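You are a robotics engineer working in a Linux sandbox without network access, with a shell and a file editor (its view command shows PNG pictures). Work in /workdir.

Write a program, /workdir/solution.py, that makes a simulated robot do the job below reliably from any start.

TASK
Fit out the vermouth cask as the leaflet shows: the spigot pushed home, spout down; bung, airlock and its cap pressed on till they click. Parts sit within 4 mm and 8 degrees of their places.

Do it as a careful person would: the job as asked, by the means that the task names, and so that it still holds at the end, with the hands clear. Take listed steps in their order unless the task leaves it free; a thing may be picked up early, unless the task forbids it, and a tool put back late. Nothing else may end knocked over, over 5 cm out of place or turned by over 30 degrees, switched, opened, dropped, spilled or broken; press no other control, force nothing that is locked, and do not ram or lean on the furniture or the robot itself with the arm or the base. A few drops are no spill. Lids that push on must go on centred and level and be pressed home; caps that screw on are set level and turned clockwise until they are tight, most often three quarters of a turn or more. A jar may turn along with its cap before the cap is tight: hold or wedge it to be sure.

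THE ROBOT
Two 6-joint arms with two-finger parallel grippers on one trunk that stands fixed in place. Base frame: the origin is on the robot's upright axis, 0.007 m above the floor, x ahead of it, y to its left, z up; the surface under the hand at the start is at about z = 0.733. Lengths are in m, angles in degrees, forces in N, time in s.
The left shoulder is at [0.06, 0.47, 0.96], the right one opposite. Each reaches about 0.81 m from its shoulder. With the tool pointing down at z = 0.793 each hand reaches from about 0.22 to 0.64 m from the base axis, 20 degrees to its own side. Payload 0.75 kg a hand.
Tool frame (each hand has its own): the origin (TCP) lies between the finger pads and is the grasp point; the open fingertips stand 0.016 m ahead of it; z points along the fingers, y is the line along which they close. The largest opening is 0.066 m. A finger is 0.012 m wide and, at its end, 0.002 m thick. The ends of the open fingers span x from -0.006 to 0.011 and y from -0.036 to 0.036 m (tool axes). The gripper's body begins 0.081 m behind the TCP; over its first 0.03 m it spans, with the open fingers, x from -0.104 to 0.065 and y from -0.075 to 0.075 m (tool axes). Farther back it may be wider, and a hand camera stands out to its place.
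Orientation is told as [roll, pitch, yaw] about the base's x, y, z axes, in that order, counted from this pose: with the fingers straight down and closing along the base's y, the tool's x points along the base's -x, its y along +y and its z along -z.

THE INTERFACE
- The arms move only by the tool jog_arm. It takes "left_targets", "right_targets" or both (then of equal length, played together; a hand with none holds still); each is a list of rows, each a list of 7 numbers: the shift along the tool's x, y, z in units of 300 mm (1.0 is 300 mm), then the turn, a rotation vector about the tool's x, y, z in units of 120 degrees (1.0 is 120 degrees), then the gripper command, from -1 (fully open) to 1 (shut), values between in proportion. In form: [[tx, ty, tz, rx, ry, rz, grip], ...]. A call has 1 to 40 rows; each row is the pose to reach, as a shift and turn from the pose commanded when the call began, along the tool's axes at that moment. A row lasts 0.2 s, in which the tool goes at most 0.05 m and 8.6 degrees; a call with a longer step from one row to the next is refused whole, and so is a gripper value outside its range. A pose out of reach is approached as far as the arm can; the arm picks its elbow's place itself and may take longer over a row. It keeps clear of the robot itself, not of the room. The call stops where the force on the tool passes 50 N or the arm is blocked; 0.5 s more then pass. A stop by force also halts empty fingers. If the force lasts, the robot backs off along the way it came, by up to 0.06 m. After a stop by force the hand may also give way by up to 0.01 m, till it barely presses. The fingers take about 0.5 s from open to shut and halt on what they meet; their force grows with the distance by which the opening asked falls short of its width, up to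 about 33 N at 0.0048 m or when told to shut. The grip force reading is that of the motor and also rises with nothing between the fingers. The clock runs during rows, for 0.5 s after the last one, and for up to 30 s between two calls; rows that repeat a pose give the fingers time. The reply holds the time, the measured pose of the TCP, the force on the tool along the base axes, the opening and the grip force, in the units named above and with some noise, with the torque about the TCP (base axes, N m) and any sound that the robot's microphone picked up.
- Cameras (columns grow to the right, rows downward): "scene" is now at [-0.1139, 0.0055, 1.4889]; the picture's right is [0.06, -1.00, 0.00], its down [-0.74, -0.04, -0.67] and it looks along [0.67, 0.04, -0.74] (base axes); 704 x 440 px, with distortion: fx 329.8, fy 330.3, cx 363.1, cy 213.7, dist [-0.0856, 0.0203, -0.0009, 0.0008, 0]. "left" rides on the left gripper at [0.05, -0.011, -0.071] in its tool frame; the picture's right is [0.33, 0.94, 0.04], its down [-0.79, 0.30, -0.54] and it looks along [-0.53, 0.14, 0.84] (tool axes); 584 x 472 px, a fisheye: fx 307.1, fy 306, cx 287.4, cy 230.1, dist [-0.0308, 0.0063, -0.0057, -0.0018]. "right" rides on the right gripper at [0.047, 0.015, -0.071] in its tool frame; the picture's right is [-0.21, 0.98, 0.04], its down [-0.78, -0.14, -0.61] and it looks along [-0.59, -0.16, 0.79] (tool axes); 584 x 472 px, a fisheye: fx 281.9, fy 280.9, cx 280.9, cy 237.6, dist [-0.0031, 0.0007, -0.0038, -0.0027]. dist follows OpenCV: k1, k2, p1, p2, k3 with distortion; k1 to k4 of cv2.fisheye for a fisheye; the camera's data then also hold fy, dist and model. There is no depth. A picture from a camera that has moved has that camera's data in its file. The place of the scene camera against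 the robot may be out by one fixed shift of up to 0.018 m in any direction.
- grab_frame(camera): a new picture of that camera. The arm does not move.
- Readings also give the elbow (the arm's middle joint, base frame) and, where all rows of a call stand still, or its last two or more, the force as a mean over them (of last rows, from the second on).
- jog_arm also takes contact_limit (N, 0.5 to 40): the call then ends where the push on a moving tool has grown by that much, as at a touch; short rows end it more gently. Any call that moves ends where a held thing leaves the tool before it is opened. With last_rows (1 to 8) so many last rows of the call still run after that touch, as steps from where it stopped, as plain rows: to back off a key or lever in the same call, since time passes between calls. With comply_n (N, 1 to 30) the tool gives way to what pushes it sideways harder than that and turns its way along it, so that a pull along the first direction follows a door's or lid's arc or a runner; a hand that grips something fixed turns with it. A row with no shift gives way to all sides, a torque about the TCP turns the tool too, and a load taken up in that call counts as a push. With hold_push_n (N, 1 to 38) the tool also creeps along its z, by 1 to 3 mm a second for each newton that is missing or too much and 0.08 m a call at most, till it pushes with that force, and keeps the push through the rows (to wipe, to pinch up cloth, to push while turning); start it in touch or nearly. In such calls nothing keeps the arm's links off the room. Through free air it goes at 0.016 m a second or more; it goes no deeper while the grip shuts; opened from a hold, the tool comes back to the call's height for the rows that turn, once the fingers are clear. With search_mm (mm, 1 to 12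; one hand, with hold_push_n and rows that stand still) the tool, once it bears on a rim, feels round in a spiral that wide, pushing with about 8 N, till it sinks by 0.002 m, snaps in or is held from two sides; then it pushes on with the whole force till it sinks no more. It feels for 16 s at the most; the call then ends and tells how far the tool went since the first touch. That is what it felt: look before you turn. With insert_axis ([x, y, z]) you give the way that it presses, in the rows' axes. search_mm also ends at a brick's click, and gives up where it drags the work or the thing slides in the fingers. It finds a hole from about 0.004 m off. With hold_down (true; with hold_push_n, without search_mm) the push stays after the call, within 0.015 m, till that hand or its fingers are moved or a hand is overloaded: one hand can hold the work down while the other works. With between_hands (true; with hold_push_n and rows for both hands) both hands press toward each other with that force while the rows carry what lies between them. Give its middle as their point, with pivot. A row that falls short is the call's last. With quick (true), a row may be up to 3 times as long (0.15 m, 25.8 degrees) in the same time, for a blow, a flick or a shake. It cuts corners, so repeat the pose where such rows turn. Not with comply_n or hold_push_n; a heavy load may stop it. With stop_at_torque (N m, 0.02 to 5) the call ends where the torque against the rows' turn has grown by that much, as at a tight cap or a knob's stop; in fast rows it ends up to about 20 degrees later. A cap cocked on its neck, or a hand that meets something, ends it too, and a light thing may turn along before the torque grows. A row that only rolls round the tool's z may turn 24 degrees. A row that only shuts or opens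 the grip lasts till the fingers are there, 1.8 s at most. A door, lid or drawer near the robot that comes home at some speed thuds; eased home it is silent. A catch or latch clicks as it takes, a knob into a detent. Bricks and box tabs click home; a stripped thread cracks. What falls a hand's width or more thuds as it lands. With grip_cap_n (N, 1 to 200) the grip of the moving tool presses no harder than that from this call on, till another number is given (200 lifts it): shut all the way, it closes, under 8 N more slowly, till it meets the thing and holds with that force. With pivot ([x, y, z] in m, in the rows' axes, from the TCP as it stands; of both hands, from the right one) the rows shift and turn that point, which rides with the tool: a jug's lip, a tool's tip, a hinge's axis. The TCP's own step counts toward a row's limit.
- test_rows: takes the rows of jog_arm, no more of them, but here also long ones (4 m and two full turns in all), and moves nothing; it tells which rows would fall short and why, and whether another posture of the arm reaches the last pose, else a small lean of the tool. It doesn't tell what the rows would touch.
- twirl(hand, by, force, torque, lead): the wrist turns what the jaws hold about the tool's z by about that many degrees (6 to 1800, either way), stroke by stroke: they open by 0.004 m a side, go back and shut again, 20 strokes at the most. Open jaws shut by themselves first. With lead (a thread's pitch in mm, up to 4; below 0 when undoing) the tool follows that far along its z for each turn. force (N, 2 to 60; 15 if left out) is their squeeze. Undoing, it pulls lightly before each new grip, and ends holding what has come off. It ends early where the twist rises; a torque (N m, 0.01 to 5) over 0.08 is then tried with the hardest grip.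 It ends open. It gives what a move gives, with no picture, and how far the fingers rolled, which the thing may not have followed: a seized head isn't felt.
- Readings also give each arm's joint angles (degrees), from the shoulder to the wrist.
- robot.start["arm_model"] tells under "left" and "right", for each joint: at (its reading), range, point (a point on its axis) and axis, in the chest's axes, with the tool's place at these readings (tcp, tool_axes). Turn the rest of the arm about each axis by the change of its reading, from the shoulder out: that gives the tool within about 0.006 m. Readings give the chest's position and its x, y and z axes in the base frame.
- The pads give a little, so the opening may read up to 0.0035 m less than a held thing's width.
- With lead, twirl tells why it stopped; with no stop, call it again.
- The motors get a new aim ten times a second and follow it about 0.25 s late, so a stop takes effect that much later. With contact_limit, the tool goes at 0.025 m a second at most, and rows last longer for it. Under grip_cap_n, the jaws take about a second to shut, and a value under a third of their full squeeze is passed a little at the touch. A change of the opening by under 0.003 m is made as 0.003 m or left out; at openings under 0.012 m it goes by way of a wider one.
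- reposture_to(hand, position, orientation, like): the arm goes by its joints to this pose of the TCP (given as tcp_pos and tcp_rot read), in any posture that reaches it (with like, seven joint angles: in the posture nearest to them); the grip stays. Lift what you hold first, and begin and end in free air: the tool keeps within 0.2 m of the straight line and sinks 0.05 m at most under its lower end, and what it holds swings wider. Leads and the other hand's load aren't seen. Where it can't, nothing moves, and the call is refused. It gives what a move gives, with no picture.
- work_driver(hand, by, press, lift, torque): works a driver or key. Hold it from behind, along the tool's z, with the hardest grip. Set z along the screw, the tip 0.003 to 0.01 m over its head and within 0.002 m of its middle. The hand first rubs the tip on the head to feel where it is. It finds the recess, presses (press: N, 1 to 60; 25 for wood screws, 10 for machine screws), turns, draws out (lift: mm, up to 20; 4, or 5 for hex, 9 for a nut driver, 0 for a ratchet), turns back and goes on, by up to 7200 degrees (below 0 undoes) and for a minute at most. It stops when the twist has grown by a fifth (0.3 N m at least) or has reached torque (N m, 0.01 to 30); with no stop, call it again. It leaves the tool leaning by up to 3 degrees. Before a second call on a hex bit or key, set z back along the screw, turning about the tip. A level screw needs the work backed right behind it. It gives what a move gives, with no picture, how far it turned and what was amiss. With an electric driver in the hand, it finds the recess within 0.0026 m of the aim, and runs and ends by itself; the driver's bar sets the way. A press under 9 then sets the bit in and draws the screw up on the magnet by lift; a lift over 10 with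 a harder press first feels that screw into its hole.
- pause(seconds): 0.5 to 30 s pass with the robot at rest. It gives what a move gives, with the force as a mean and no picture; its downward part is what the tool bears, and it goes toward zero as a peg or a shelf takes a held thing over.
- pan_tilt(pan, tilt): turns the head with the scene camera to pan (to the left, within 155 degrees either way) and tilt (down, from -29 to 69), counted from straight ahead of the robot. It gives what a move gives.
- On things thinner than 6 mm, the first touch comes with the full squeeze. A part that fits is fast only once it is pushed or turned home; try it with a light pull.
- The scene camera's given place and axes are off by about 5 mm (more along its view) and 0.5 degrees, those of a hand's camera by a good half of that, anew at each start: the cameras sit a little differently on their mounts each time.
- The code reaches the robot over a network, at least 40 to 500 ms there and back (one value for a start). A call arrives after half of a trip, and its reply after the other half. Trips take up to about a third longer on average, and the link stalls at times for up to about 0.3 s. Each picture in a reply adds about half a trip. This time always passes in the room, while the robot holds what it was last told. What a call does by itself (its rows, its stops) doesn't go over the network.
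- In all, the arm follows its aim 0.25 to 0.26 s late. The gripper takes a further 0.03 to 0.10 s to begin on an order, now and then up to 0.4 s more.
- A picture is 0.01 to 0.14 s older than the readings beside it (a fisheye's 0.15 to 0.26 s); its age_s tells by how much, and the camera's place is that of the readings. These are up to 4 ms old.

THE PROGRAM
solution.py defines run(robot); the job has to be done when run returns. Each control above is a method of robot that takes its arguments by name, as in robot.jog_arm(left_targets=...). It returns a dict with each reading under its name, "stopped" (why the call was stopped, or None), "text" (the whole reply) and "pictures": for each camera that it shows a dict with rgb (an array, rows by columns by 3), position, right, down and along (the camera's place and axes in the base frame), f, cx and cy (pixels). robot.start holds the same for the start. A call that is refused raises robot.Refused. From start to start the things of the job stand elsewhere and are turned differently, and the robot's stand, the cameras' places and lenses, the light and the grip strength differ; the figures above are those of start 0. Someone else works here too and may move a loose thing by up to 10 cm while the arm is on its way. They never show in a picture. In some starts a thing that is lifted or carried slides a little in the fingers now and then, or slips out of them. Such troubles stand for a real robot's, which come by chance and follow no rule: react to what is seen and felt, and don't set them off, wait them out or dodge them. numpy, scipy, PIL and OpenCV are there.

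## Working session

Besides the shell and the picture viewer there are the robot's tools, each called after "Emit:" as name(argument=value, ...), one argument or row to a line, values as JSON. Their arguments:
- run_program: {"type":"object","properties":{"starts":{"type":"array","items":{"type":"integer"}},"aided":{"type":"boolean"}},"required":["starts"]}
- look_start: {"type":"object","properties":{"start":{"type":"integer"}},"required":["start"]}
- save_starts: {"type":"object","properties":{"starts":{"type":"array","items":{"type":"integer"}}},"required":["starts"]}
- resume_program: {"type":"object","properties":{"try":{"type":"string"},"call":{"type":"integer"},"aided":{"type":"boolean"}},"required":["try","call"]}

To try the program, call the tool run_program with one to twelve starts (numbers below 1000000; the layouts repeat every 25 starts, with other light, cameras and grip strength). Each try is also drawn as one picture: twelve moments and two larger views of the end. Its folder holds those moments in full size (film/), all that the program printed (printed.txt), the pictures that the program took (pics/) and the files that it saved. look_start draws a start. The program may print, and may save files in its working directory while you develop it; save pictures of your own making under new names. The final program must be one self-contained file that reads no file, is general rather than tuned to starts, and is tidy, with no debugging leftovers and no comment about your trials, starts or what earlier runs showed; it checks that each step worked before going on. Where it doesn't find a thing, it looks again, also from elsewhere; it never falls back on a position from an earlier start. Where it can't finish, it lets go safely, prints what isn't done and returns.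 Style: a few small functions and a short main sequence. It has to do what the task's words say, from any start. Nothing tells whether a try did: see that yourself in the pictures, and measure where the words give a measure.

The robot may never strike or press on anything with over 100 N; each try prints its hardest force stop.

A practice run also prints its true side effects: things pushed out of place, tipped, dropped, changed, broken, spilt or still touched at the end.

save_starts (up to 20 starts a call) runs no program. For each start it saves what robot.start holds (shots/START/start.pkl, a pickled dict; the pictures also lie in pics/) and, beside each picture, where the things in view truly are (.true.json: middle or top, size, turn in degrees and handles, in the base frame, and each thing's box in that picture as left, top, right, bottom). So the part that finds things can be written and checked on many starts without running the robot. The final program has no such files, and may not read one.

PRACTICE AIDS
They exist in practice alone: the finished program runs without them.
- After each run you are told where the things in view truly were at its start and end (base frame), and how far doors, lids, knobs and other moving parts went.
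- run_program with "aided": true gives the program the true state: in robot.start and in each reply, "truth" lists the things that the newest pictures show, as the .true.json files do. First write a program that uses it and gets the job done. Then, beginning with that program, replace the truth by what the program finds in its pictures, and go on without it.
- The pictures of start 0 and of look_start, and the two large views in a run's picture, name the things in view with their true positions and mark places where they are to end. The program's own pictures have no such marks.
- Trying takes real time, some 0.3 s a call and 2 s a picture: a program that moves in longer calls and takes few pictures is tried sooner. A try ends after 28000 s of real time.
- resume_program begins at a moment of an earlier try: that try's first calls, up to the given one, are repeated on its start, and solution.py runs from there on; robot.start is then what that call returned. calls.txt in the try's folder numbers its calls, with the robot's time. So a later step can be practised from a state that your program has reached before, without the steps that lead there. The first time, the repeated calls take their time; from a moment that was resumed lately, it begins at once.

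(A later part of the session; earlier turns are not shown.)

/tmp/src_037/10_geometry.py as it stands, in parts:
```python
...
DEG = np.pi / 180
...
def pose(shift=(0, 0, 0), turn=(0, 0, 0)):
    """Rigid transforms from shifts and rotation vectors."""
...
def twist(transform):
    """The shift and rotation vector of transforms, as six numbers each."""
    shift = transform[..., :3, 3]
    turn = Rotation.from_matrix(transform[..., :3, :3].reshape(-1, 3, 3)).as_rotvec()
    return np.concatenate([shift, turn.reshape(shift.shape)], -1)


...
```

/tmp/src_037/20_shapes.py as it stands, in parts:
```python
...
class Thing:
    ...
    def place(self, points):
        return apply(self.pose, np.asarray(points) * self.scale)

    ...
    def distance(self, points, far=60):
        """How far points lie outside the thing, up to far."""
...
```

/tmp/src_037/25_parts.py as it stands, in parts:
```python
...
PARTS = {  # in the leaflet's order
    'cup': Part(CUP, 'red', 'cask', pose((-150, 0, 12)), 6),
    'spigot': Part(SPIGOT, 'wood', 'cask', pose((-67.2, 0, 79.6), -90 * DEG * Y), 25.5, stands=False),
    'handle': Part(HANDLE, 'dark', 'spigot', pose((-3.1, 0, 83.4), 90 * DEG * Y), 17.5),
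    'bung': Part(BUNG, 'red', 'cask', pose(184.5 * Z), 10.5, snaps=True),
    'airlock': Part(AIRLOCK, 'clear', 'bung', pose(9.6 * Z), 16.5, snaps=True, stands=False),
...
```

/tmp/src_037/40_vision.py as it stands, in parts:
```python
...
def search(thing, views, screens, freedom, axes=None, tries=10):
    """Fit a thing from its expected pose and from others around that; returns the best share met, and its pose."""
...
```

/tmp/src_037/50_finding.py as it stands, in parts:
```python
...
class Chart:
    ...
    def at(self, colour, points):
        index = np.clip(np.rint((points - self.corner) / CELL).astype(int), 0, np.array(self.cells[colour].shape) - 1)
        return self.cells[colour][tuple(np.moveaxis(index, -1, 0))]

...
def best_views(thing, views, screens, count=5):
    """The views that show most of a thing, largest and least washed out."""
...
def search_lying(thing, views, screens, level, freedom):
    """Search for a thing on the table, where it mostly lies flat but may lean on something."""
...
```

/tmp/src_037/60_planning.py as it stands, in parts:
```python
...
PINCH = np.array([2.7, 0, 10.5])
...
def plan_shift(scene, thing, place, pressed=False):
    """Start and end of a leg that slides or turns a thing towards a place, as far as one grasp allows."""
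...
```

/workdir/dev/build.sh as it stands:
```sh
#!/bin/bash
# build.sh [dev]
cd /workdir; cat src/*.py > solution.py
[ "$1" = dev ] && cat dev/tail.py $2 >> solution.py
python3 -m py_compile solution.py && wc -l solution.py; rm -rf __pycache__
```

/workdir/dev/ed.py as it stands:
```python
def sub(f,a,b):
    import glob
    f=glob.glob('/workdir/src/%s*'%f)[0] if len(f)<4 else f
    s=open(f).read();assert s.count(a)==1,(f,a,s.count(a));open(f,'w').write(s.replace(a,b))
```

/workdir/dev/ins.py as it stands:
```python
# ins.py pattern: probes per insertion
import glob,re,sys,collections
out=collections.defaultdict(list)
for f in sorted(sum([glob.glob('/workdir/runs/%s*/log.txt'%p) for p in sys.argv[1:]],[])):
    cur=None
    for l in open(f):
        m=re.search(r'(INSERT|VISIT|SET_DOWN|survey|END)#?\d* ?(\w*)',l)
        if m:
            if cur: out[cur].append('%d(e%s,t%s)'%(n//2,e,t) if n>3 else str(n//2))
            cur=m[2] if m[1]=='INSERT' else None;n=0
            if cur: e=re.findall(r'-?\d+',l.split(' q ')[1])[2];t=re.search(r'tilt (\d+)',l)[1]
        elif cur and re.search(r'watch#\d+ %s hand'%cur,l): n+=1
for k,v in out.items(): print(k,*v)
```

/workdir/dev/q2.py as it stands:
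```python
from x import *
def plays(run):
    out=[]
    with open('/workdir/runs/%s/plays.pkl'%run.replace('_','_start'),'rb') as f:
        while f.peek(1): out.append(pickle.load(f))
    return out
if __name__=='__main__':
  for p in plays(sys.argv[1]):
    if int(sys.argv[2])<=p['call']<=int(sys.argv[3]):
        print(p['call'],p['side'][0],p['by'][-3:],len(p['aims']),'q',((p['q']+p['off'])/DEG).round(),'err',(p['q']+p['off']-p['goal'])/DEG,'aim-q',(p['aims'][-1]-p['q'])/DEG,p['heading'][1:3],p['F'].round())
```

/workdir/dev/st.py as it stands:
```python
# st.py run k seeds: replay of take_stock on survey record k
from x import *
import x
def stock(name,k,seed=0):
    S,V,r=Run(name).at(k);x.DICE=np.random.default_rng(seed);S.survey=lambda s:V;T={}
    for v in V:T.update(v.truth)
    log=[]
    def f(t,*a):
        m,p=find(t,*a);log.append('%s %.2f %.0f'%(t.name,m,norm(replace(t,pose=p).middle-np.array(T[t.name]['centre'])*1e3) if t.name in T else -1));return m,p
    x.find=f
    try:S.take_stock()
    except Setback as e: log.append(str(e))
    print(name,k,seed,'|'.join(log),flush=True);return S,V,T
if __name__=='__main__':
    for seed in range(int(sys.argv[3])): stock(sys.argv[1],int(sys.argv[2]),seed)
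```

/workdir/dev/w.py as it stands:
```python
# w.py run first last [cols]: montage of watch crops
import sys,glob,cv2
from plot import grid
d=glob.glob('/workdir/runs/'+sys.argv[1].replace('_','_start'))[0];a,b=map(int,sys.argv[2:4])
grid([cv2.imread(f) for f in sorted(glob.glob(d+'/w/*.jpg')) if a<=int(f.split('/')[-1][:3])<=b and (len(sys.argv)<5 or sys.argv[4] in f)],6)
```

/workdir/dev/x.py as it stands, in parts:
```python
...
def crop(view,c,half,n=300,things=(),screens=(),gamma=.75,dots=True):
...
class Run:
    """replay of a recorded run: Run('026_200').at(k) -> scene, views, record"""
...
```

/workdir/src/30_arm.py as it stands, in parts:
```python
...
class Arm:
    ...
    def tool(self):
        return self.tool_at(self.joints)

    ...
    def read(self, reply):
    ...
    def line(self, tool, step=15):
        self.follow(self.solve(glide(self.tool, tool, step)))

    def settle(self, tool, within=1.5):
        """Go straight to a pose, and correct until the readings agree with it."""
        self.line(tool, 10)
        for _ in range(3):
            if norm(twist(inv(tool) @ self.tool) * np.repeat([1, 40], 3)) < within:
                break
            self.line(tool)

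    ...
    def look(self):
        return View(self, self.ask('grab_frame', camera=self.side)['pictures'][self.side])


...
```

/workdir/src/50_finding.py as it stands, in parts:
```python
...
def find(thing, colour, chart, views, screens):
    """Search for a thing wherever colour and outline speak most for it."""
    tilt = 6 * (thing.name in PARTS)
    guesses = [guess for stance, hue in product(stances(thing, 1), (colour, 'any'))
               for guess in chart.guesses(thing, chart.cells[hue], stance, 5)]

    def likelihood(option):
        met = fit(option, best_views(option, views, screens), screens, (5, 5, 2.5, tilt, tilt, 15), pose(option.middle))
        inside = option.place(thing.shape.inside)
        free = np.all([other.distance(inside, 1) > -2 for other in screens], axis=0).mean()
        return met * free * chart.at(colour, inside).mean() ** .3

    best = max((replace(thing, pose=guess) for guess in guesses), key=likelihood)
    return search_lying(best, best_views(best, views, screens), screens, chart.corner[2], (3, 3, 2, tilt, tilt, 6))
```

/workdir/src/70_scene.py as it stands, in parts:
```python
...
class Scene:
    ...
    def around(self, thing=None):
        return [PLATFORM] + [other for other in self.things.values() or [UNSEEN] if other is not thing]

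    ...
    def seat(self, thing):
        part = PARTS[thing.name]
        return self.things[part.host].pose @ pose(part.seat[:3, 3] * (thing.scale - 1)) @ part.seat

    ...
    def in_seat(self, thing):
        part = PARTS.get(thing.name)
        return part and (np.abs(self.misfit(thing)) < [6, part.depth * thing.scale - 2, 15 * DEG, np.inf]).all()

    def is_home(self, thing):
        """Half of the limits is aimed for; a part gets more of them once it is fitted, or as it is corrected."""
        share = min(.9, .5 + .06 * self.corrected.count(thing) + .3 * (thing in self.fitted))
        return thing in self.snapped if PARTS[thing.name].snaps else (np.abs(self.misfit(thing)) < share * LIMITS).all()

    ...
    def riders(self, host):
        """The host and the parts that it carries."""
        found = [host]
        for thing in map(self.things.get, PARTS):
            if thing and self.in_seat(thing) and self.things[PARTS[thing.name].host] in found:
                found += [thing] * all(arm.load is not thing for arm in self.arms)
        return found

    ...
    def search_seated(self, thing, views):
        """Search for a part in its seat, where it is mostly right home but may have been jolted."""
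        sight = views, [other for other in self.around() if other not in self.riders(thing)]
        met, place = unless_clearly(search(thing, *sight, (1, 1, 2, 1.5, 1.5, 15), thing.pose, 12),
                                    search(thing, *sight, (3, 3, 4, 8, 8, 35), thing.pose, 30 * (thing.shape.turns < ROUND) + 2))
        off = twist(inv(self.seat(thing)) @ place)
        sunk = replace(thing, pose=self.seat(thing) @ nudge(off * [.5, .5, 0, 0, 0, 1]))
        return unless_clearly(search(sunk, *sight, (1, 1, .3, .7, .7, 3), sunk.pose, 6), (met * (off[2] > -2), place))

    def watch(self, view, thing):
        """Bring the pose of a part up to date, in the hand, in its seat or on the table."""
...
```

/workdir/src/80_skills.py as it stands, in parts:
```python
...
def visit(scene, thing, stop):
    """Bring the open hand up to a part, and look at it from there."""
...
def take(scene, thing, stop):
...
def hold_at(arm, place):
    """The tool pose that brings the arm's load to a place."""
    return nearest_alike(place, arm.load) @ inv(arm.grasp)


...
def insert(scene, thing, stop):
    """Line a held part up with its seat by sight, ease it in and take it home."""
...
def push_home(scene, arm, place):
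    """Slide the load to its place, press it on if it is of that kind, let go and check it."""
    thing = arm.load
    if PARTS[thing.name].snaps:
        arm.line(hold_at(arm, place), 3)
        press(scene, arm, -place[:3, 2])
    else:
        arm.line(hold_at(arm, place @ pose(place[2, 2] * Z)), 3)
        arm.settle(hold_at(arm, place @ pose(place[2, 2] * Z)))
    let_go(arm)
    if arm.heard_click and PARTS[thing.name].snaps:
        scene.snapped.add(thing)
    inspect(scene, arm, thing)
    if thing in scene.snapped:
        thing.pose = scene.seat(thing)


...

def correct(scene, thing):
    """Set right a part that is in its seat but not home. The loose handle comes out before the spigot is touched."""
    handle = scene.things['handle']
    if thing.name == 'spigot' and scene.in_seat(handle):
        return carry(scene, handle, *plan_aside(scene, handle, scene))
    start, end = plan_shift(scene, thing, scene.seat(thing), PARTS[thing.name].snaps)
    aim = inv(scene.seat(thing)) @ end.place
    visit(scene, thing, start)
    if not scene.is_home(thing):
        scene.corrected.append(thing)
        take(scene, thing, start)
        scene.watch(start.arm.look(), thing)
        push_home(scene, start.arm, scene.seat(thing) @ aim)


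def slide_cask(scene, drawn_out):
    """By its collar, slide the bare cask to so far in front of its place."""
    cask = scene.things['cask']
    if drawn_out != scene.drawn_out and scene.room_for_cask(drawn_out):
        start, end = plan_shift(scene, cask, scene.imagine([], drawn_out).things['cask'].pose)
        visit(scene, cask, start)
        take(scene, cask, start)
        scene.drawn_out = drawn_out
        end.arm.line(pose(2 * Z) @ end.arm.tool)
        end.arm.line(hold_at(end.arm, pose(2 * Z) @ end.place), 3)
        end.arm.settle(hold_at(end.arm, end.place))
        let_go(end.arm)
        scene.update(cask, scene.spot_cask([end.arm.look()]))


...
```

View /workdir/dev/v.jpg

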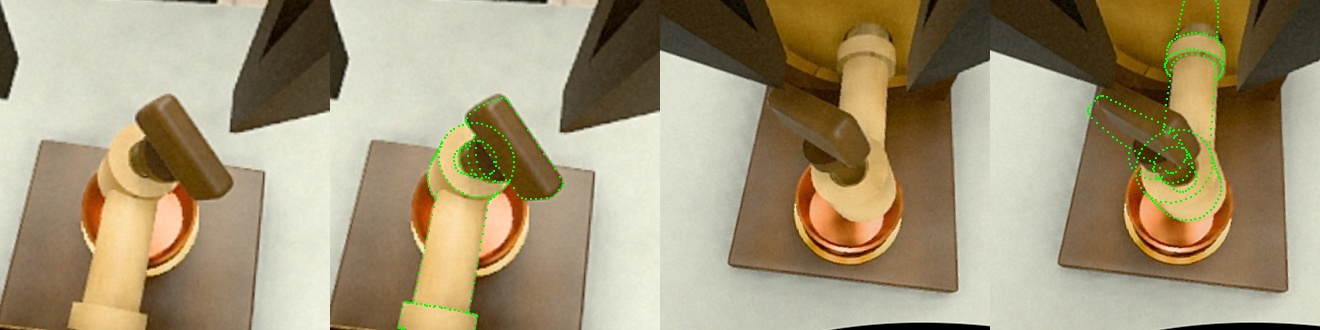

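```bash
cd /workdir/dev; grep -E "spigot (seat|table)|handle seat" ../runs/037_start411/log.txt | sed 's/  */ /g; s/\] \[.*misfit/]/' ; cat > /tmp/e.py <<'E'
import sys; sys.path.insert(0,'/workdir/dev')
from ed import sub
sub('70','- 2, 15 * DEG, np.inf]','- 2, 25 * DEG, np.inf]')
sub('70','(3, 3, 4, 8, 8, 35)','(3, 3, 4, 10, 10, 35)')
sub('50','''        inside = option.place(thing.shape.inside)
        free = np.all([other.distance(inside, 1) > -2 for other in screens], axis=0).mean()
        return met * free * chart.at(colour, inside).mean() ** .3
''','''        return met * freedom(option) * chart.at(colour, option.place(thing.shape.inside)).mean() ** .3
''')
sub('50','''    def likelihood(option):''','''    def free_share(option):
        return np.all([other.distance(option.place(thing.shape.inside), 1) > -2 for other in screens], axis=0).mean()

    def likelihood(option):''')
sub('50','freedom(option)','free_share(option)')
sub('50','''    return search_lying(best, best_views(best, views, screens), screens, chart.corner[2], (3, 3, 2, tilt, tilt, 6))
''','''    met, best.pose = search_lying(best, best_views(best, views, screens), screens, chart.corner[2], (3, 3, 2, tilt, tilt, 6))
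    return met * free_share(best), best.pose
''')
E
python3 /tmp/e.py; python3 st.py 037_423 72 3; python3 w.py 037_411 64 70 spigot
```

```text
[148 304s] watch#19 spigot table [0.7, 0.69] [-0.3 -0.1 1.5 -0. -0.3 0. ]
[168 342s] watch#24 spigot seat [0.68, 0.65] [-1.1 0.2 0.1 0.2 -1.4 71. ]
[173 351s] watch#26 spigot seat [0.76, 0.74] [-0.7 -0.1 -0.1 -0.7 -1.6 72.5]
[185 377s] watch#28 spigot seat [0.74, 0.54] [-0.1 -0.4 1.9 0.1 -2.3 -0.3]
[204 424s] watch#32 spigot seat [0.74, 0.52] [-0.1 -0.2 1.3 -0.3 -2.1 0.9]
[206 426s] watch#34 spigot seat [0.73, 0.49] [-0.3 -0.1 1.4 -0.1 -2. 0.2]
[210 430s] watch#36 spigot seat [0.76, 0.54] [-0.4 -0. 1.2 -0.1 -2.2 0.1]
[217 440s] watch#38 spigot seat [0.78, 0.36] [-0.5 0.1 2.9 0. -2.4 0.5]
[217 440s] watch#39 handle seat [0.64, 0.63] [-0.1 0.5 0. -0.1 0. 2.2]
[354 695s] watch#69 spigot seat [0.72, 0.3] [-0.5 0.2 3.6 -0. -2.5 0.5]
[354 695s] watch#70 handle seat [0.62, 0.62] [-0. 0.1 0. 0. 0.1 2. ]
[358 703s] watch#72 spigot seat [0.74, 0.35] [-0.6 0.3 3.1 0.2 -2.7 0.1]
[358 703s] watch#73 handle seat [0.62, 0.62] [-0. -0.1 -0. 0. 0. 1.7]
[385 748s] watch#80 spigot seat [0.69, 0.54] [-0. 0. 1.5 0.1 -1.7 0. ]
[387 750s] watch#82 spigot seat [0.72, 0.33] [-0.1 0.1 2.5 -0. -2. -0.1]
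[390 754s] watch#84 spigot seat [0.76, 0.34] [-0.3 0.3 2.3 -0.2 -2.3 0.4]
[396 762s] watch#86 spigot seat [0.73, 0.4] [-0.3 0.5 2.6 0.2 -2.3 0.3]
[396 762s] watch#87 handle seat [0.67, 0.65] [ 0.2 -0.1 0. -0. 0.1 -0.7]
037_423 72 0 
037_423 72 1 handle 0.38 267
037_423 72 2 
```

View /workdir/dev/v.jpg

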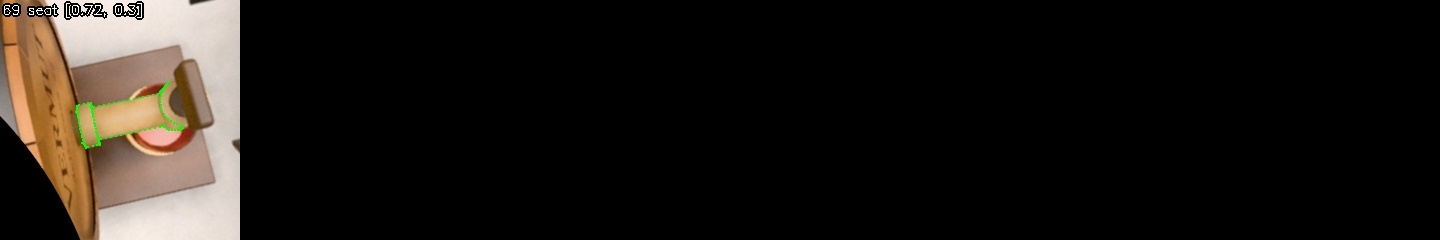

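```bash
cd /workdir/dev; cat > sp.sh <<'E'
#!/bin/bash
# spigot out/droop/roll history per run
for f in /workdir/runs/$1*/log.txt; do echo -n "${f:14:12}: "; grep -E "spigot seat|INSERT.* handle|INSERT.* bung" $f | sed 's/.*INSERT.* handle.*/H/; s/.*INSERT.* bung.*/B/; s/.*misfit \[//; s/\]//' | awk '{if(NF==1)printf "%s ",$1; else printf "%s/%.0f/%.0f ",$3,$5,$6}END{print ""}'; done
E
chmod +x sp.sh; ./sp.sh 037; ./sp.sh 036; grep -B8 "watch#28" ../runs/037_start411/log.txt | cut -c1-150;  grep -B5 "watch#38" ../runs/037_start411/log.txt | cut -c1-150
```

```text
037_start411: 0.1/-1/71 -0.1/-2/72 1.9/-2/-0 H 1.3/-2/1 1.4/-2/0 1.2/-2/0 2.9/-2/0 B 3.6/-2/0 3.1/-3/0 H 1.5/-2/0 2.5/-2/-0 2.3/-2/0 2.6/-2/0 
037_start413: -0.1/-1/42 0.2/-1/44 0./-2/-1 H -0./-1/-1 -0./-1/-1 -0./-2/-2 0.1/-2/-2 B -0.2/-0/-0 
037_start421: 2./-2/46 2.4/-2/47 0.1/-2/-0 H 0./-1/-0 -0.2/-1/0 -0.1/-1/-0 0.1/-1/-1 B -0./-0/0 
037_start422: -0./-2/-22 0.3/-1/-23 0.2/-1/0 H -0./-1/-1 -0./-1/-0 0./-2/-0 0.2/-1/-1 B 3.2/-2/-1 2.7/-2/1 2.8/-2/1 
037_start423: 0.9/-2/-23 0.2/-1/-27 2./-2/1 H 0.2/-0/2 0.1/-0/2 0.9/-1/1 1.6/-1/2 B 6.1/-3/-7 6.2/-4/16 1.7/-2/3 
037_start424: 0.2/-1/-4 0.4/-1/-2 H 0.4/-0/-1 0.3/-0/-1 0.5/-0/-2 1.4/-1/-2 B 1.8/-3/1 
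036_start311: -0.2/-1/74 0.3/-1/75 -0.3/-2/14 0.7/-2/15 -0./-1/-0 H -1.4/-2/2 -1.6/-2/0 -1.3/-2/0 -0.1/-0/1 
036_start313: 
036_start321: 0.2/-1/43 0.6/-2/45 0.1/-2/-0 H 0.1/-1/-0 0.1/-1/-1 0.1/-1/-1 0.6/-2/-0 B 
036_start323: -0.1/-1/-18 0.2/-1/-23 0.6/-1/2 H 0.4/-1/2 -0./-0/2 -0.1/0/1 0.1/-0/-0 
[168 342s] VISIT#25 spigot left cost 3.3 tilt 40 h 49 w 18.7 at [372. 119. 814.] q [-68.  61.  51.  34. 109. -76.]
[173 351s]   cask [0.74] [-0.1  1.6 -0.2  0.  -0.   0.2]
[173 351s]   watch#26 spigot seat [0.76, 0.74] [-0.2 -0.4 -0.1 -0.8  0.3  1.6] misfit [-0.7 -0.1 -0.1 -0.7 -1.6 72.5]
[175 355s]   settle 1 [ 0.6  0.5 -0.9 -0.1 -0.2  0.1] F [-5.7  9.8  5.5]
[176 356s]   width 17.3
[177 356s]   watch#27 spigot hand [0.61, 0.65] [ 0.1  0.3 -0.7 -1.3  0.6  1.1] misfit [-0.7 -0.1  0.4 -0.9 -1.  70.9]
[181 372s]   settle 1 [ 0.7 -0.7 -0.6  0.  -0.1  0.5] F [ 0.4  0.8 -4. ]
[185 377s]   cask [0.67] [ 0.6 -1.5  0.  -0.   0.  -0.1]
[185 377s]   watch#28 spigot seat [0.74, 0.54] [ 0.4  0.6  1.   0.5 -2.5 -0.1] misfit [-0.1 -0.4  1.9  0.1 -2.3 -0.3]
[210 430s]   cask [0.71] [-0.3 -0.2 -0.  -0.  -0.  -0.1]
[210 430s]   watch#36 spigot seat [0.76, 0.54] [-0.1  0.1 -0.2  0.  -0.1 -0.1] misfit [-0.4 -0.   1.2 -0.1 -2.2  0.1]
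[210 430s]   watch#37 handle hand [0.48, 0.64] [-0.6 -0.7  2.3  0.4 -1.7  1. ] misfit [-0.6 -0.7  7.3 -0.6 -1.6 -0.8]
[213 435s]   settle 2 [-1.  -0.6  0.8 -0.2 -0.  -0.2] F [-2.8 -7.9  3.5]
[217 440s]   cask [0.74] [-0.   0.2  0.   0.  -0.   0. ]
[217 440s]   watch#38 spigot seat [0.78, 0.36] [-0.   0.1  1.7  0.1 -0.3  0.4] misfit [-0.5  0.1  2.9  0.  -2.4  0.5]
```

```bash
cd /workdir/dev; cat > /tmp/e.py <<'E'
import sys; sys.path.insert(0,'/workdir/dev')
from ed import sub
sub('70','.3 * (thing in self.fitted)','.15 * (thing in self.fitted)')
sub('80','''        arm.line(hold_at(arm, place @ pose(place[2, 2] * Z)), 3)
        arm.settle(hold_at(arm, place @ pose(place[2, 2] * Z)))
''','''        place = place @ pose((-1.5 if thing is spigot else 1) * Z)
        arm.line(hold_at(arm, place), 3)
        if thing.name == 'handle':
            place = scene.seat(spigot) @ pose((-1.5, 0, -1.5)) @ inv(spigot.pose) @ place
            arm.line(hold_at(arm, place), 2)
            spigot.pose = scene.seat(spigot)
        arm.settle(hold_at(arm, place), 2)
''')
sub('80','''    """Slide the load to its place, press it on if it is of that kind, let go and check it."""
    thing = arm.load
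''','''    """Slide the load to its place, press it on if it is of that kind, let go and check it.

    The spigot shifts easily, so the handle serves to push it home once more."""
    thing, spigot = arm.load, scene.things['spigot']
''')
s=open('/workdir/src/80_skills.py').read()
a=s.index('def correct(');b=s.index('def slide_cask')
s=s[:a]+'''def correct(scene, thing):
    """Set right a part that is in its seat but not home; the spigot is taken by the handle once that is in."""
    held = scene.riders(thing)[-1] if thing.name == 'spigot' else thing
    start, end = plan_shift(scene, held, scene.seat(held), PARTS[held.name].snaps)
    aim = inv(scene.seat(held)) @ end.place
    visit(scene, held, start)
    if not scene.is_home(thing):
        scene.corrected.append(thing)
        take(scene, held, start)
        scene.watch(start.arm.look(), held)
        push_home(scene, start.arm, scene.seat(held) @ aim)


'''+s[b:]
open('/workdir/src/80_skills.py','w').write(s)
E
python3 /tmp/e.py; ./build.sh dev; python3 mock.py 0 4 2>&1 | tail -5| cut -c1-170
```

```text
1551 solution.py
 0 | cup L1/20 >1 | spi L2/19 >1 L7/61 R2/25 | han L1/10 >1 | bun R1/40 >2 | air R2/31 >2 | flo R2/30 >5 | cap R1/40 >2 10s
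 4 | cup R1/10 _1 L1/10 >2 | spi L2/9 >2 L4/25 | han R1/30 >1 L2/10 | bun R1/40 >3e55 | air R1/13 >3 | flo L2/10 >4 | cap L1/20 >1 11s
```

Emit:
run_program(
  starts=[400,401,403,404,405,406],
  aided=true,
)

```text
start 400: the program ran to its end; ended at 724 s after 326 calls; force stops 0; side effects: none; picture: runs/038_start400/film.png
truly, at the start (base frame, m): vermouth cask middle [0.46, -0.038, 0.827], turned -94.0 degrees; wooden spigot middle [0.64, 0.28, 0.746], turned -41.0 degrees; spigot handle middle [0.407, 0.121, 0.752], turned -90.0 degrees; copper drip cup middle [0.357, 0.243, 0.746], turned 59.0 degrees; airlock float middle [0.561, -0.212, 0.758], turned -90.0 degrees; bored bung middle [0.272, -0.377, 0.746], turned -157.0 degrees; airlock body middle [0.307, -0.155, 0.752], turned 87.0 degrees; airlock cap middle [0.28, -0.238, 0.746], turned 161.0 degrees; fittings block middle [0.46, -0.346, 0.744], turned -83.0 degrees; tap rest middle [0.579, 0.169, 0.753], turned -97.0 degrees
truly, at the end (base frame, m): vermouth cask middle [0.46, -0.038, 0.827], turned -94.0 degrees; wooden spigot middle [0.394, -0.033, 0.801], turned -95.0 degrees; spigot handle middle [0.36, -0.031, 0.822], turned -96.0 degrees; copper drip cup middle [0.36, -0.031, 0.757], turned 152.0 degrees; airlock float middle [0.504, -0.042, 0.969], turned -106.0 degrees; bored bung middle [0.504, -0.042, 0.922], turned 98.0 degrees; airlock body middle [0.504, -0.042, 0.951], turned -103.0 degrees; airlock cap middle [0.504, -0.042, 0.988], turned 70.0 degrees; fittings block middle [0.46, -0.346, 0.744], turned -83.0 degrees
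All parts are fitted.
cupL > spiL > spiL spiR hanL > hanR bunR > airR > floR > capR > hanR | fitted 7 | real 948 cpu 140

start 401: the program ran to its end; ended at 689 s after 305 calls; force stops 0; side effects: none; picture: runs/038_start401/film.png
truly, at the start (base frame, m): vermouth cask middle [0.392, 0.012, 0.834], turned -103.0 degrees; wooden spigot middle [0.398, 0.304, 0.754], turned -97.0 degrees; spigot handle middle [0.342, 0.23, 0.761], turned 36.0 degrees; copper drip cup middle [0.218, -0.342, 0.754], turned -88.0 degrees; airlock float middle [0.239, -0.222, 0.766], turned 152.0 degrees; bored bung middle [0.237, -0.063, 0.754], turned 136.0 degrees; airlock body middle [0.514, -0.171, 0.76], turned -89.0 degrees; airlock cap middle [0.502, 0.188, 0.754], turned 28.0 degrees; fittings block middle [0.406, -0.249, 0.78], turned -88.0 degrees; tap rest middle [0.437, 0.237, 0.761], turned -99.0 degrees; leaflet middle [0.657, 0.129, 0.87], turned -100.0 degrees
truly, at the end (base frame, m): vermouth cask middle [0.393, 0.013, 0.834], turned -102.0 degrees; wooden spigot middle [0.329, 0.027, 0.808], turned -102.0 degrees; spigot handle middle [0.296, 0.034, 0.83], turned -103.0 degrees; copper drip cup middle [0.297, 0.033, 0.766], turned 64.0 degrees; airlock float middle [0.435, 0.004, 0.975], turned 58.0 degrees; bored bung middle [0.435, 0.005, 0.928], turned 48.0 degrees; airlock body middle [0.435, 0.005, 0.957], turned -94.0 degrees; airlock cap middle [0.435, 0.005, 0.993], turned 62.0 degrees; fittings block middle [0.406, -0.249, 0.78], turned -88.0 degrees; tap rest middle [0.437, 0.237, 0.761], turned -99.0 degrees
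All parts are fitted.
cupR > spiL > spiL hanL > bunR > airR > floR > capL > hanL | fitted 7 | real 898 cpu 137

start 403: the program ran to its end; ended at 599 s after 305 calls; force stops 0; side effects: none; picture: runs/038_start403/film.png
truly, at the start (base frame, m): vermouth cask middle [0.459, 0.181, 0.828], turned -109.0 degrees; wooden spigot middle [0.428, 0.366, 0.746], turned 58.0 degrees; spigot handle middle [0.256, -0.026, 0.753], turned 122.0 degrees; copper drip cup middle [0.605, 0.344, 0.746], turned -3.0 degrees; airlock float middle [0.366, 0.026, 0.758], turned 120.0 degrees; bored bung middle [0.447, -0.264, 0.746], turned 168.0 degrees; airlock body middle [0.48, 0.03, 0.752], turned 131.0 degrees; airlock cap middle [0.347, -0.155, 0.746], turned 153.0 degrees; fittings block middle [0.496, -0.154, 0.744], turned -65.0 degrees
truly, at the end (base frame, m): vermouth cask middle [0.46, 0.18, 0.828], turned -109.0 degrees; wooden spigot middle [0.397, 0.201, 0.801], turned -109.0 degrees; spigot handle middle [0.364, 0.212, 0.823], turned 73.0 degrees; copper drip cup middle [0.365, 0.211, 0.758], turned -6.0 degrees; airlock float middle [0.501, 0.166, 0.971], turned 153.0 degrees; bored bung middle [0.501, 0.165, 0.924], turned -26.0 degrees; airlock body middle [0.501, 0.165, 0.952], turned -163.0 degrees; airlock cap middle [0.501, 0.165, 0.99], turned 169.0 degrees; tap rest middle [0.525, 0.323, 0.753], turned -100.0 degrees
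All parts are fitted.
cupL > spiL > hanL > bunR _ bunL > airR > floL > capL > hanL | fitted 7 | real 816 cpu 134

start 404: the program ran to its end; ended at 706 s after 354 calls; force stops 0; side effects: none; picture: runs/038_start404/film.png
truly, at the start (base frame, m): vermouth cask middle [0.332, 0.13, 0.832], turned -103.0 degrees; wooden spigot middle [0.266, 0.384, 0.752], turned -175.0 degrees; spigot handle middle [0.593, -0.083, 0.758], turned 102.0 degrees; copper drip cup middle [0.314, -0.15, 0.752], turned -25.0 degrees; airlock float middle [0.263, -0.045, 0.764], turned -17.0 degrees; bored bung middle [0.473, -0.242, 0.752], turned -54.0 degrees; airlock body middle [0.324, -0.266, 0.757], turned 21.0 degrees; airlock cap middle [0.22, 0.311, 0.752], turned -38.0 degrees; tap rest middle [0.338, 0.299, 0.759], turned -136.0 degrees; fittings block middle [0.477, -0.091, 0.75], turned -51.0 degrees
truly, at the end (base frame, m): vermouth cask middle [0.333, 0.129, 0.832], turned -103.0 degrees; wooden spigot middle [0.269, 0.144, 0.806], turned -103.0 degrees; spigot handle middle [0.236, 0.151, 0.828], turned 77.0 degrees; copper drip cup middle [0.236, 0.151, 0.763], turned -64.0 degrees; airlock float middle [0.376, 0.118, 0.974], turned 13.0 degrees; bored bung middle [0.375, 0.119, 0.927], turned -88.0 degrees; airlock body middle [0.375, 0.119, 0.956], turned -113.0 degrees; airlock cap middle [0.375, 0.119, 0.993], turned 60.0 degrees; tap rest middle [0.338, 0.299, 0.759], turned -136.0 degrees; leaflet middle [0.601, 0.287, 0.868], turned -81.0 degrees
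All parts are fitted.
cupR _ cupL > spiL > spiL hanR > hanL bunR > airR > floL > capL > hanL | fitted 7 | real 909 cpu 141

start 405: the program ran to its end; ended at 580 s after 283 calls; force stops 0; side effects: none; picture: runs/038_start405/film.png
truly, at the start (base frame, m): vermouth cask middle [0.341, 0.093, 0.843], turned -81.0 degrees; wooden spigot middle [0.385, 0.256, 0.762], turned 21.0 degrees; spigot handle middle [0.288, -0.045, 0.769], turned 144.0 degrees; copper drip cup middle [0.217, 0.365, 0.762], turned -167.0 degrees; airlock float middle [0.572, -0.088, 0.774], turned 180.0 degrees; bored bung middle [0.445, -0.213, 0.762], turned -86.0 degrees; airlock body middle [0.227, -0.156, 0.768], turned 104.0 degrees; airlock cap middle [0.374, -0.153, 0.762], turned 26.0 degrees; fittings block middle [0.45, -0.092, 0.76], turned -79.0 degrees; tap rest middle [0.331, 0.349, 0.769], turned -79.0 degrees; leaflet middle [0.553, 0.363, 0.878], turned -81.0 degrees
truly, at the end (base frame, m): vermouth cask middle [0.341, 0.093, 0.843], turned -81.0 degrees; wooden spigot middle [0.276, 0.082, 0.817], turned -81.0 degrees; spigot handle middle [0.243, 0.077, 0.838], turned 100.0 degrees; copper drip cup middle [0.243, 0.076, 0.774], turned 40.0 degrees; airlock float middle [0.383, 0.1, 0.984], turned -135.0 degrees; bored bung middle [0.384, 0.099, 0.937], turned -151.0 degrees; airlock body middle [0.384, 0.099, 0.966], turned -82.0 degrees; airlock cap middle [0.384, 0.099, 1.003], turned 54.0 degrees; tap rest middle [0.331, 0.349, 0.769], turned -79.0 degrees; leaflet middle [0.553, 0.363, 0.878], turned -81.0 degrees
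All parts are fitted.
cupL > spiL > spiL hanL > bunR > airR > floR > capL > hanL | fitted 7 | real 838 cpu 136

start 406: the program ran to its end; ended at 684 s after 322 calls; force stops 0; side effects: none; picture: runs/038_start406/film.png
truly, at the start (base frame, m): vermouth cask middle [0.379, 0.101, 0.836], turned -87.0 degrees; wooden spigot middle [0.45, 0.372, 0.746], turned 74.0 degrees; spigot handle middle [0.271, -0.229, 0.754], turned 108.0 degrees; copper drip cup middle [0.327, -0.047, 0.746], turned 138.0 degrees; airlock float middle [0.569, -0.174, 0.759], turned -72.0 degrees; bored bung middle [0.535, -0.108, 0.746], turned -137.0 degrees; airlock body middle [0.427, -0.255, 0.757], turned -130.0 degrees; airlock cap middle [0.315, 0.241, 0.746], turned 0.0 degrees; fittings block middle [0.441, -0.144, 0.744], turned -85.0 degrees; leaflet middle [0.638, 0.294, 0.874], turned -87.0 degrees; tap rest middle [0.366, 0.382, 0.754], turned -69.0 degrees
truly, at the end (base frame, m): vermouth cask middle [0.379, 0.101, 0.836], turned -87.0 degrees; wooden spigot middle [0.307, 0.098, 0.807], turned -87.0 degrees; spigot handle middle [0.268, 0.096, 0.831], turned -87.0 degrees; copper drip cup middle [0.269, 0.096, 0.759], turned 48.0 degrees; airlock float middle [0.429, 0.104, 0.993], turned -3.0 degrees; bored bung middle [0.428, 0.104, 0.941], turned -88.0 degrees; airlock body middle [0.428, 0.104, 0.973], turned -84.0 degrees; airlock cap middle [0.428, 0.104, 1.014], turned 41.0 degrees; tap rest middle [0.366, 0.382, 0.754], turned -70.0 degrees
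All parts are fitted.
cupR > spiL > spiL hanR > bunR > airR > floR > capL > hanL | fitted 7 | real 933 cpu 141
```

```bash
cd /workdir/dev; cp -r ../src /tmp/src_038; ls ../runs/038_start400 ../runs/038_start400/film; python3 pr.py 038; ./sp.sh 038; python3 ins.py 037 038 | cut -c1-200
```

```text
../runs/038_start400:
calls.txt
film
film.png
log.txt
pics
plays.pkl
printed.txt
rec.pkl
solution.py
w

../runs/038_start400/film:
00_0s.png
01_25s.png
02_47s.png
03_89s.png
04_114s.png
05_173s.png
06_222s.png
07_279s.png
08_348s.png
09_483s.png
10_598s.png
11_724s.png
038_400 bR t38 e73 n5 d2.0/1.6 (0,0) | aR t60 e86 n5 d1.8/1.1 (0,0) | cR t39 e66 n4 d1.4/1.1 (0,0)
038_401 bR t30 e72 n5 d1.0/0.7 (0,0) | aR t89 e103 n2 d0.4/0.4 (0,0) | cL t39 e73 n5 d2.7/2.7 (1,0)
038_403 bL t24 e81 n5 d0.5/0.5 (0,0) | aR t91 e52 n3 d0.5/0.5 (0,0) | cL t40 e88 n4 d1.2/0.9 (0,0)
038_404 bR t40 e58 n5 d1.3/1.0 (0,0) | aR t76 e87 n2 d0.3/0.3 (0,0) | cL t11 e78 n3 d0.4/0.3 (0,0)
038_405 bR t40 e60 n4 d2.0/1.7 (1,0) | aR t71 e82 n4 d2.1/1.9 (0,0) | cL t40 e102 n3 d1.7/1.7 (0,0)
038_406 bR t40 e53 n4 d1.3/1.2 (0,0) | aR t70 e77 n2 d0.7/0.3 (0,0) | cL t20 e73 n3 d0.5/0.5 (0,0)
038_start400: 0.4/-1/96 0./-1/96 0.1/-2/28 0.2/-1/28 0.5/-1/-2 H 0.1/-0/-3 -0.2/0/-2 -0.5/-0/-2 -0.4/1/3 0.2/-0/-1 B 0.3/-0/-1 
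038_start401: 2.7/-1/-56 3./-1/-61 0.2/-0/3 H 0.1/-0/3 0.1/-0/3 0./-0/2 0.1/0/3 B 0./-0/0 
038_start403: 1.4/-2/-2 H 1.4/-1/-3 1.5/-1/-4 1.4/-2/-4 0.3/-1/-0 B 0.2/-0/1 
038_start404: 0.1/-1/81 -0.1/-0/81 -0.1/-2/-1 H 0.2/-0/-0 0.1/-0/-1 -1.2/0/-2 0.3/0/-2 0.2/-0/-0 0.1/-0/1 B 0.2/-0/2 
038_start405: 0.1/-1/-71 -0.1/-1/-72 0.3/-1/-0 H 0.1/-0/-0 0.2/-0/2 0.2/-0/5 0./0/3 B 0.2/-0/1 
038_start406: 3.4/-3/53 3.2/-2/52 0.1/-2/-0 H -0.4/-0/0 -0.8/0/1 -0.3/0/-2 -0.6/0/0 B 0.2/-0/1 
cup 1 1 1 1 1 1 1 1 1 1 1 1
spigot 1 1 1 1 1 2(e126,t75) 1 1 1 1 1 7(e76,t31)
handle 1 1 1 1 1 1 1 1 1 1 1 1 1
bung 1 1 1 1 1 1 1 1 1 1 1 1
airlock 1 2(e51,t90) 1 1 1 1 1 1 1 1 1 1
float 1 1 1 1 1 1 1 1 1 1 1 1
cap 1 1 1 1 1 1 1 1 1 1 1 1
```

View /workdir/runs/038_start405/film.png

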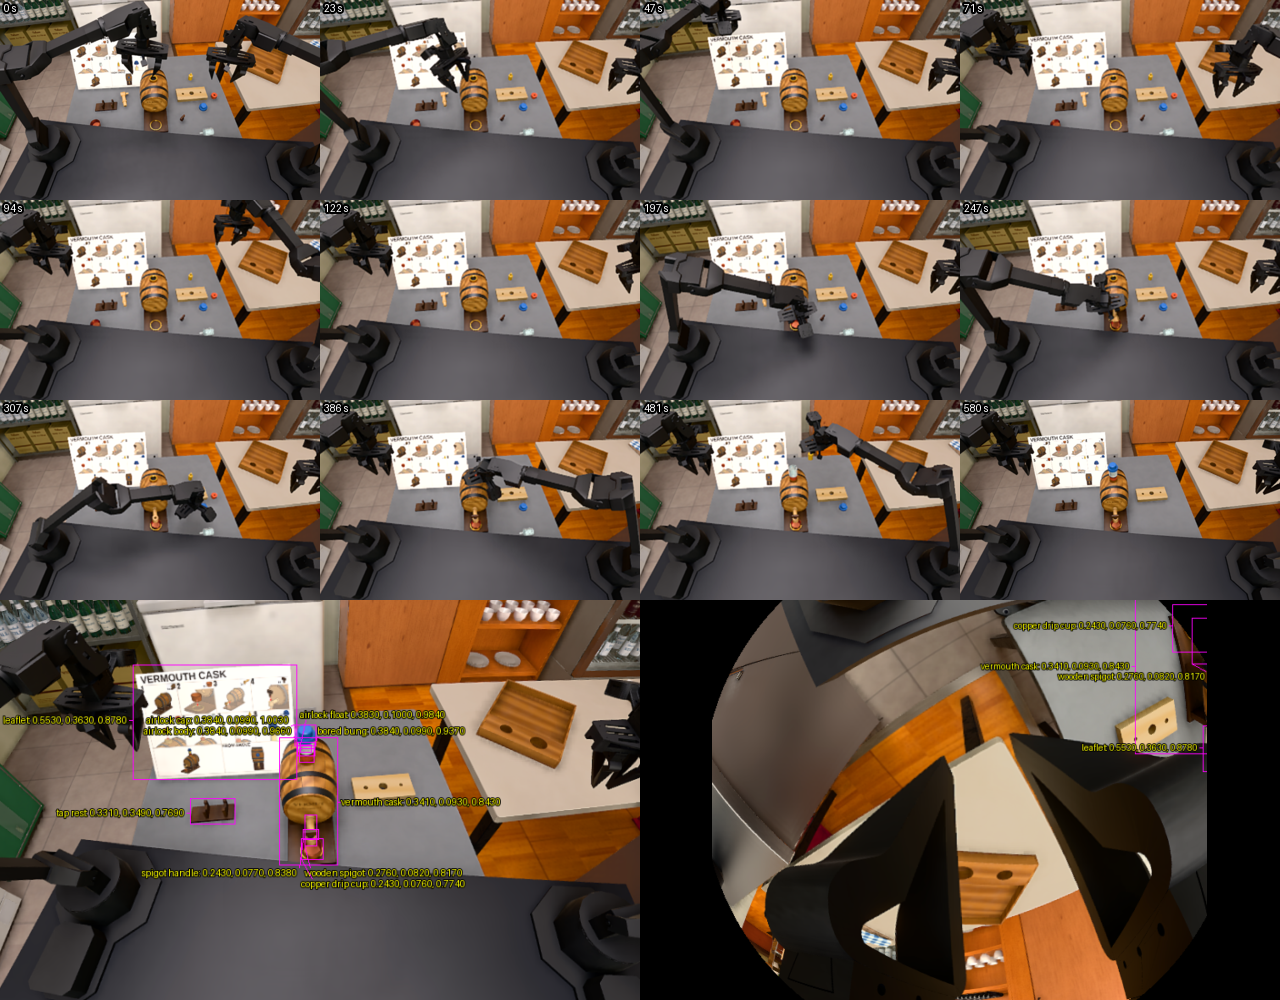

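```bash
cd /workdir/dev; grep -A45 "INSERT.* spigot" ../runs/038_start406/log.txt | grep -E "spigot|cask" | sed 's/  */ /g; s/watch#//; s/\[ /[/g; s/ [0-9]*s\]//; s/0\./\./g' | cut -c1-120 | head -32; python3 w.py 038_406 10 26 spigot
```

```text
[100 INSERT#11 spigot left cost 1.9 tilt 31 h 53 w 2.0 at [35. 101. 817.] q [-7. 43. 76. 18. 88. -76.]
[104 cask [.64] [1.9 .8 . -. -. -.1]
[104 12 spigot hand [.3, .42] [.3 -.8 4.2 -.3 -8.9 . ] misfit [2.3 -3.4 42.8 -8.2 -4.8 59.4]
[106 cask [.65] [-.6 -.1 -. . -. -.1]
[106 13 spigot hand [.4, .4] [.2 .1 . -.3 -.1 .1] misfit [-.6 .5 33.7 -.1 .2 59.2]
[111 cask [.72] [-.3 .4 . . -. .3]
[111 14 spigot hand [.4, .4] [. -.2 -.1 -.2 -.1 -. ] misfit [-.3 -.5 25.8 .1 .5 59.3]
[113 cask [.66] [.2 -.1 . -. . -.1]
[113 15 spigot hand [.41, .41] [-.1 .3 . -.4 -.2 -. ] misfit [.8 -.4 33.7 -.3 -.1 59.7]
[116 cask [.73] [-.2 .2 -. . -. .2]
[116 16 spigot hand [.42, .43] [. -.3 -.1 -.2 . -. ] misfit [-1.3 -.9 26.1 -. .9 59.4]
[118 cask [.66] [.2 -.2 . -. . -.2]
[118 17 spigot hand [.42, .42] [-. .1 -. -.3 -.1 . ] misfit [.7 -.6 33.5 . . 59.8]
[121 cask [.7] [-.3 .5 -. . . .1]
[121 18 spigot hand [.42, .42] [.2 -.1 . -.2 .1 . ] misfit [-.4 -.2 25.9 .4 .4 59.5]
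[123 cask [.68] [-.2 .2 -.1 -.1 .1 .2]
[123 19 spigot hand [.42, .42] [-.2 .2 -.1 -.3 -. -. ] misfit [1.2 .9 33.1 -.2 -.1 59.3]
[126 cask [.71] [.2 .1 .1 .1 -.1 -. ]
[126 20 spigot hand [.43, .43] [.1 -.2 -.1 -.1 .1 . ] misfit [.2 . 25.8 .3 .6 59.8]
[128 cask [.67] [.3 -.5 -. -. -. -.1]
[128 21 spigot hand [.43, .43] [. .1 -.1 -.2 .1 -.1] misfit [-.7 .7 33.3 . .1 59.8]
[131 cask [.71] [-.1 .2 -. . -. . ]
[131 22 spigot hand [.43, .43] [-.1 -.2 -.1 -.2 .1 .1] misfit [-1.6 -. 26.3 .2 .7 59.5]
[133 cask [.65] [.1 -.3 -. -. -. -.1]
[133 23 spigot hand [.43, .46] [-.1 . .1 -.2 .1 -. ] misfit [-.9 -.5 34.4 .1 . 59.6]
[136 cask [.69] [-.1 .1 -. . . .1]
[136 24 spigot hand [.45, .45] [.2 .1 -.1 -.1 .1 . ] misfit [-.4 -.6 25.9 .5 .3 59.3]
[138 cask [.67] [. -.2 . -. -. -.1]
[138 25 spigot hand [.44, .47] [. -.1 . -.3 -.1 -.1] misfit [.8 -.9 33.8 -.2 -.1 59.8]
[141 cask [.7] [.3 -.2 . -. . -.2]
[141 26 spigot hand [.45, .45] [-.2 .1 -. -.3 . -. ] misfit [2.2 -1.8 23. -. .1 59.8]
[150 cask [.71] [.2 .1 .2 . . .1]
```

```bash
cd /workdir/dev; grep -B7 "INSERT.* spigot" ../runs/038_start406/log.txt | cut -c1-130;  cat > /tmp/g.py <<'E'
import sys; sys.path.insert(0,'/workdir/dev')
from x import *
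R=Run('038_406');ims=[]
for k in (10,12,14,26):
    S,V,r=R.at(k);t=S.things['spigot'];t.pose=R.rec[k+1]['things']['spigot'][0];ims.append(crop(V[0],t.middle,75,380,[t],S.around()))
cv2.imwrite('/workdir/dev/v.jpg',np.hstack(ims))
E
python3 /tmp/g.py
```

```text
[87 218s]   cask [0.63] [ 0.3  0.2 -0.  -0.   0.   0.1]
[87 218s]   watch#8 cup seat [0.79, 0.79, 0.76] [ 0.5 -0.2 -1.2  0.3 -1.4  0.4] misfit [-0.2  0.6 -0.8  0.3 -1.3 -0.5]
[87 218s] VISIT#9 spigot left cost 1.8 tilt 9 h 53 w 20.0 at [451. 425. 745.] q [ -19.   25.  111.   13.   45. -102.]
[96 245s]   cask [0.0] [-0.  0.  0. -0. -0. -0.]
[96 245s]   watch#10 spigot table [0.7, 0.68] [ 0.9  0.1  0.5 -0.  -0.   0. ]
[98 249s]   settle 1 [-0.2 -0.3 -0.1  0.1  0.2  0. ] F [ 4.  -2.1  6.1]
[99 251s]   width 18.6
[100 253s] INSERT#11 spigot left cost 1.9 tilt 31 h 53 w 20.0 at [350. 101. 817.] q [-70.  43.  76.  18.  88. -76.]
```

View /workdir/dev/v.jpg

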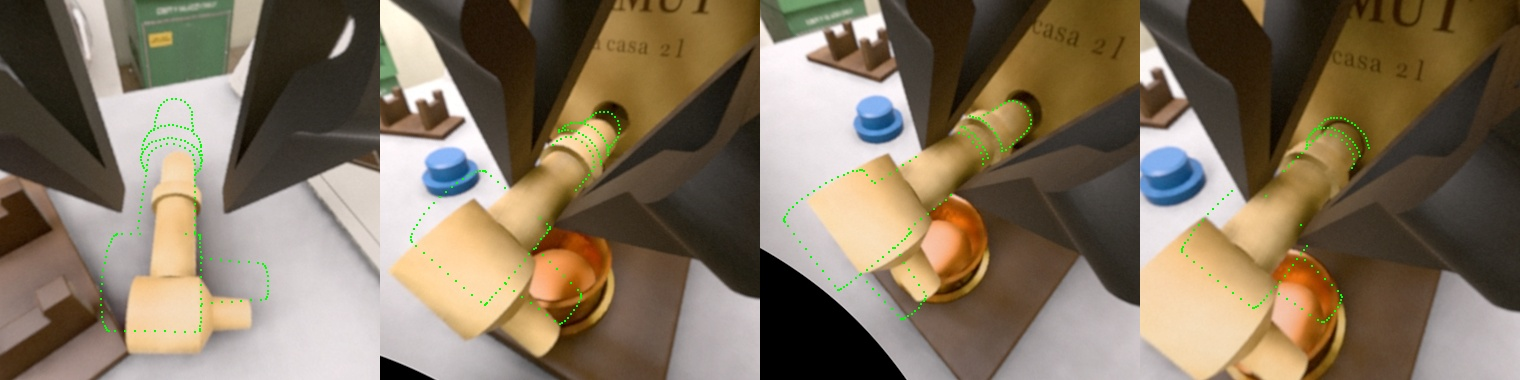

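```bash
cd /workdir/dev; cat > /tmp/g.py <<'E'
import sys; sys.path.insert(0,'/workdir/dev')
from x import *
R=Run('038_406');ims=[];D=np.repeat([1,DEG],3)
S,V,r=R.at(12);t=S.things['spigot'];v=V[0];pinch=v.tool@pose(PINCH);G0=S.arms[0].grasp.copy()
ims.append(crop(v,t.middle,75,380,[t],S.around()))
S1,V1,r=R.at(14);ims.append(crop(V1[0],S1.things['spigot'].middle,75,380,[S1.things['spigot']],S1.around()))
for fr in [(4,.7,4,1,8,1),(4,.7,4,5,8,1),(4,2,4,8,8,3)]:
    m,P=search(t,V,S.around(),fr,pinch,60);print(fr,round(m,2),twist(inv(pinch)@P@inv(t.pose)@pinch)/D)
ims.append(crop(v,t.middle,75,380,[replace(t,pose=P)],S.around()))
cv2.imwrite('/workdir/dev/v.jpg',np.hstack(ims))
E
python3 /tmp/g.py; for f in ../runs/03[78]*/log.txt; do grep -A2 "INSERT.* spigot" $f | grep hand | sed 's/.*hand//; s/misfit.*//; s/  */ /g'; done
```

```text
(4, 0.7, 4, 1, 8, 1) 0.42 [ 0.2 -0.7  4.2 -0.  -8.2  0.1]
(4, 0.7, 4, 5, 8, 1) 0.7 [  0.4  -0.5   3.3 -10.7  -2.7   1.1]
(4, 2, 4, 8, 8, 3) 0.71 [  0.5  -0.5   3.2 -10.9  -2.5   1.2]
 [0.67, 0.7] [ 0.1 1.1 0.2 -0.2 -0. 0.3] 
 [0.44, 0.47] [ 0.4 -2. 0.7 -0.2 -0.8 0.4] 
 [0.7, 0.69] [-0.2 -1.2 0. -0.4 -0. -1. ] 
 [0.48, 0.51] [ 0.3 -0.6 0.2 0. -0.4 -0.4] 
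 [0.63, 0.67] [1.4 0.3 0.4 0. 0.3 0.1] 
 [0.6, 0.62] [ 0.1 -1.1 0.3 0.2 -0.1 -0.8] 
 [0.42, 0.45] [-0.1 0.8 0.4 0.3 -0.3 -0.1] 
 [0.34, 0.45] [-0.3 1. -0.4 -0.7 -0.3 1.9] 
 [0.65, 0.65] [ 0.1 -0.7 0.1 -0.1 0.1 -0.2] 
 [0.64, 0.64] [ 0.2 -0.1 0.3 0.1 0. -0.2] 
 [0.64, 0.66] [-0.4 -0.9 0.2 0.2 0.3 0.1] 
 [0.3, 0.42] [ 0.3 -0.8 4.2 -0.3 -8.9 0. ] 
```

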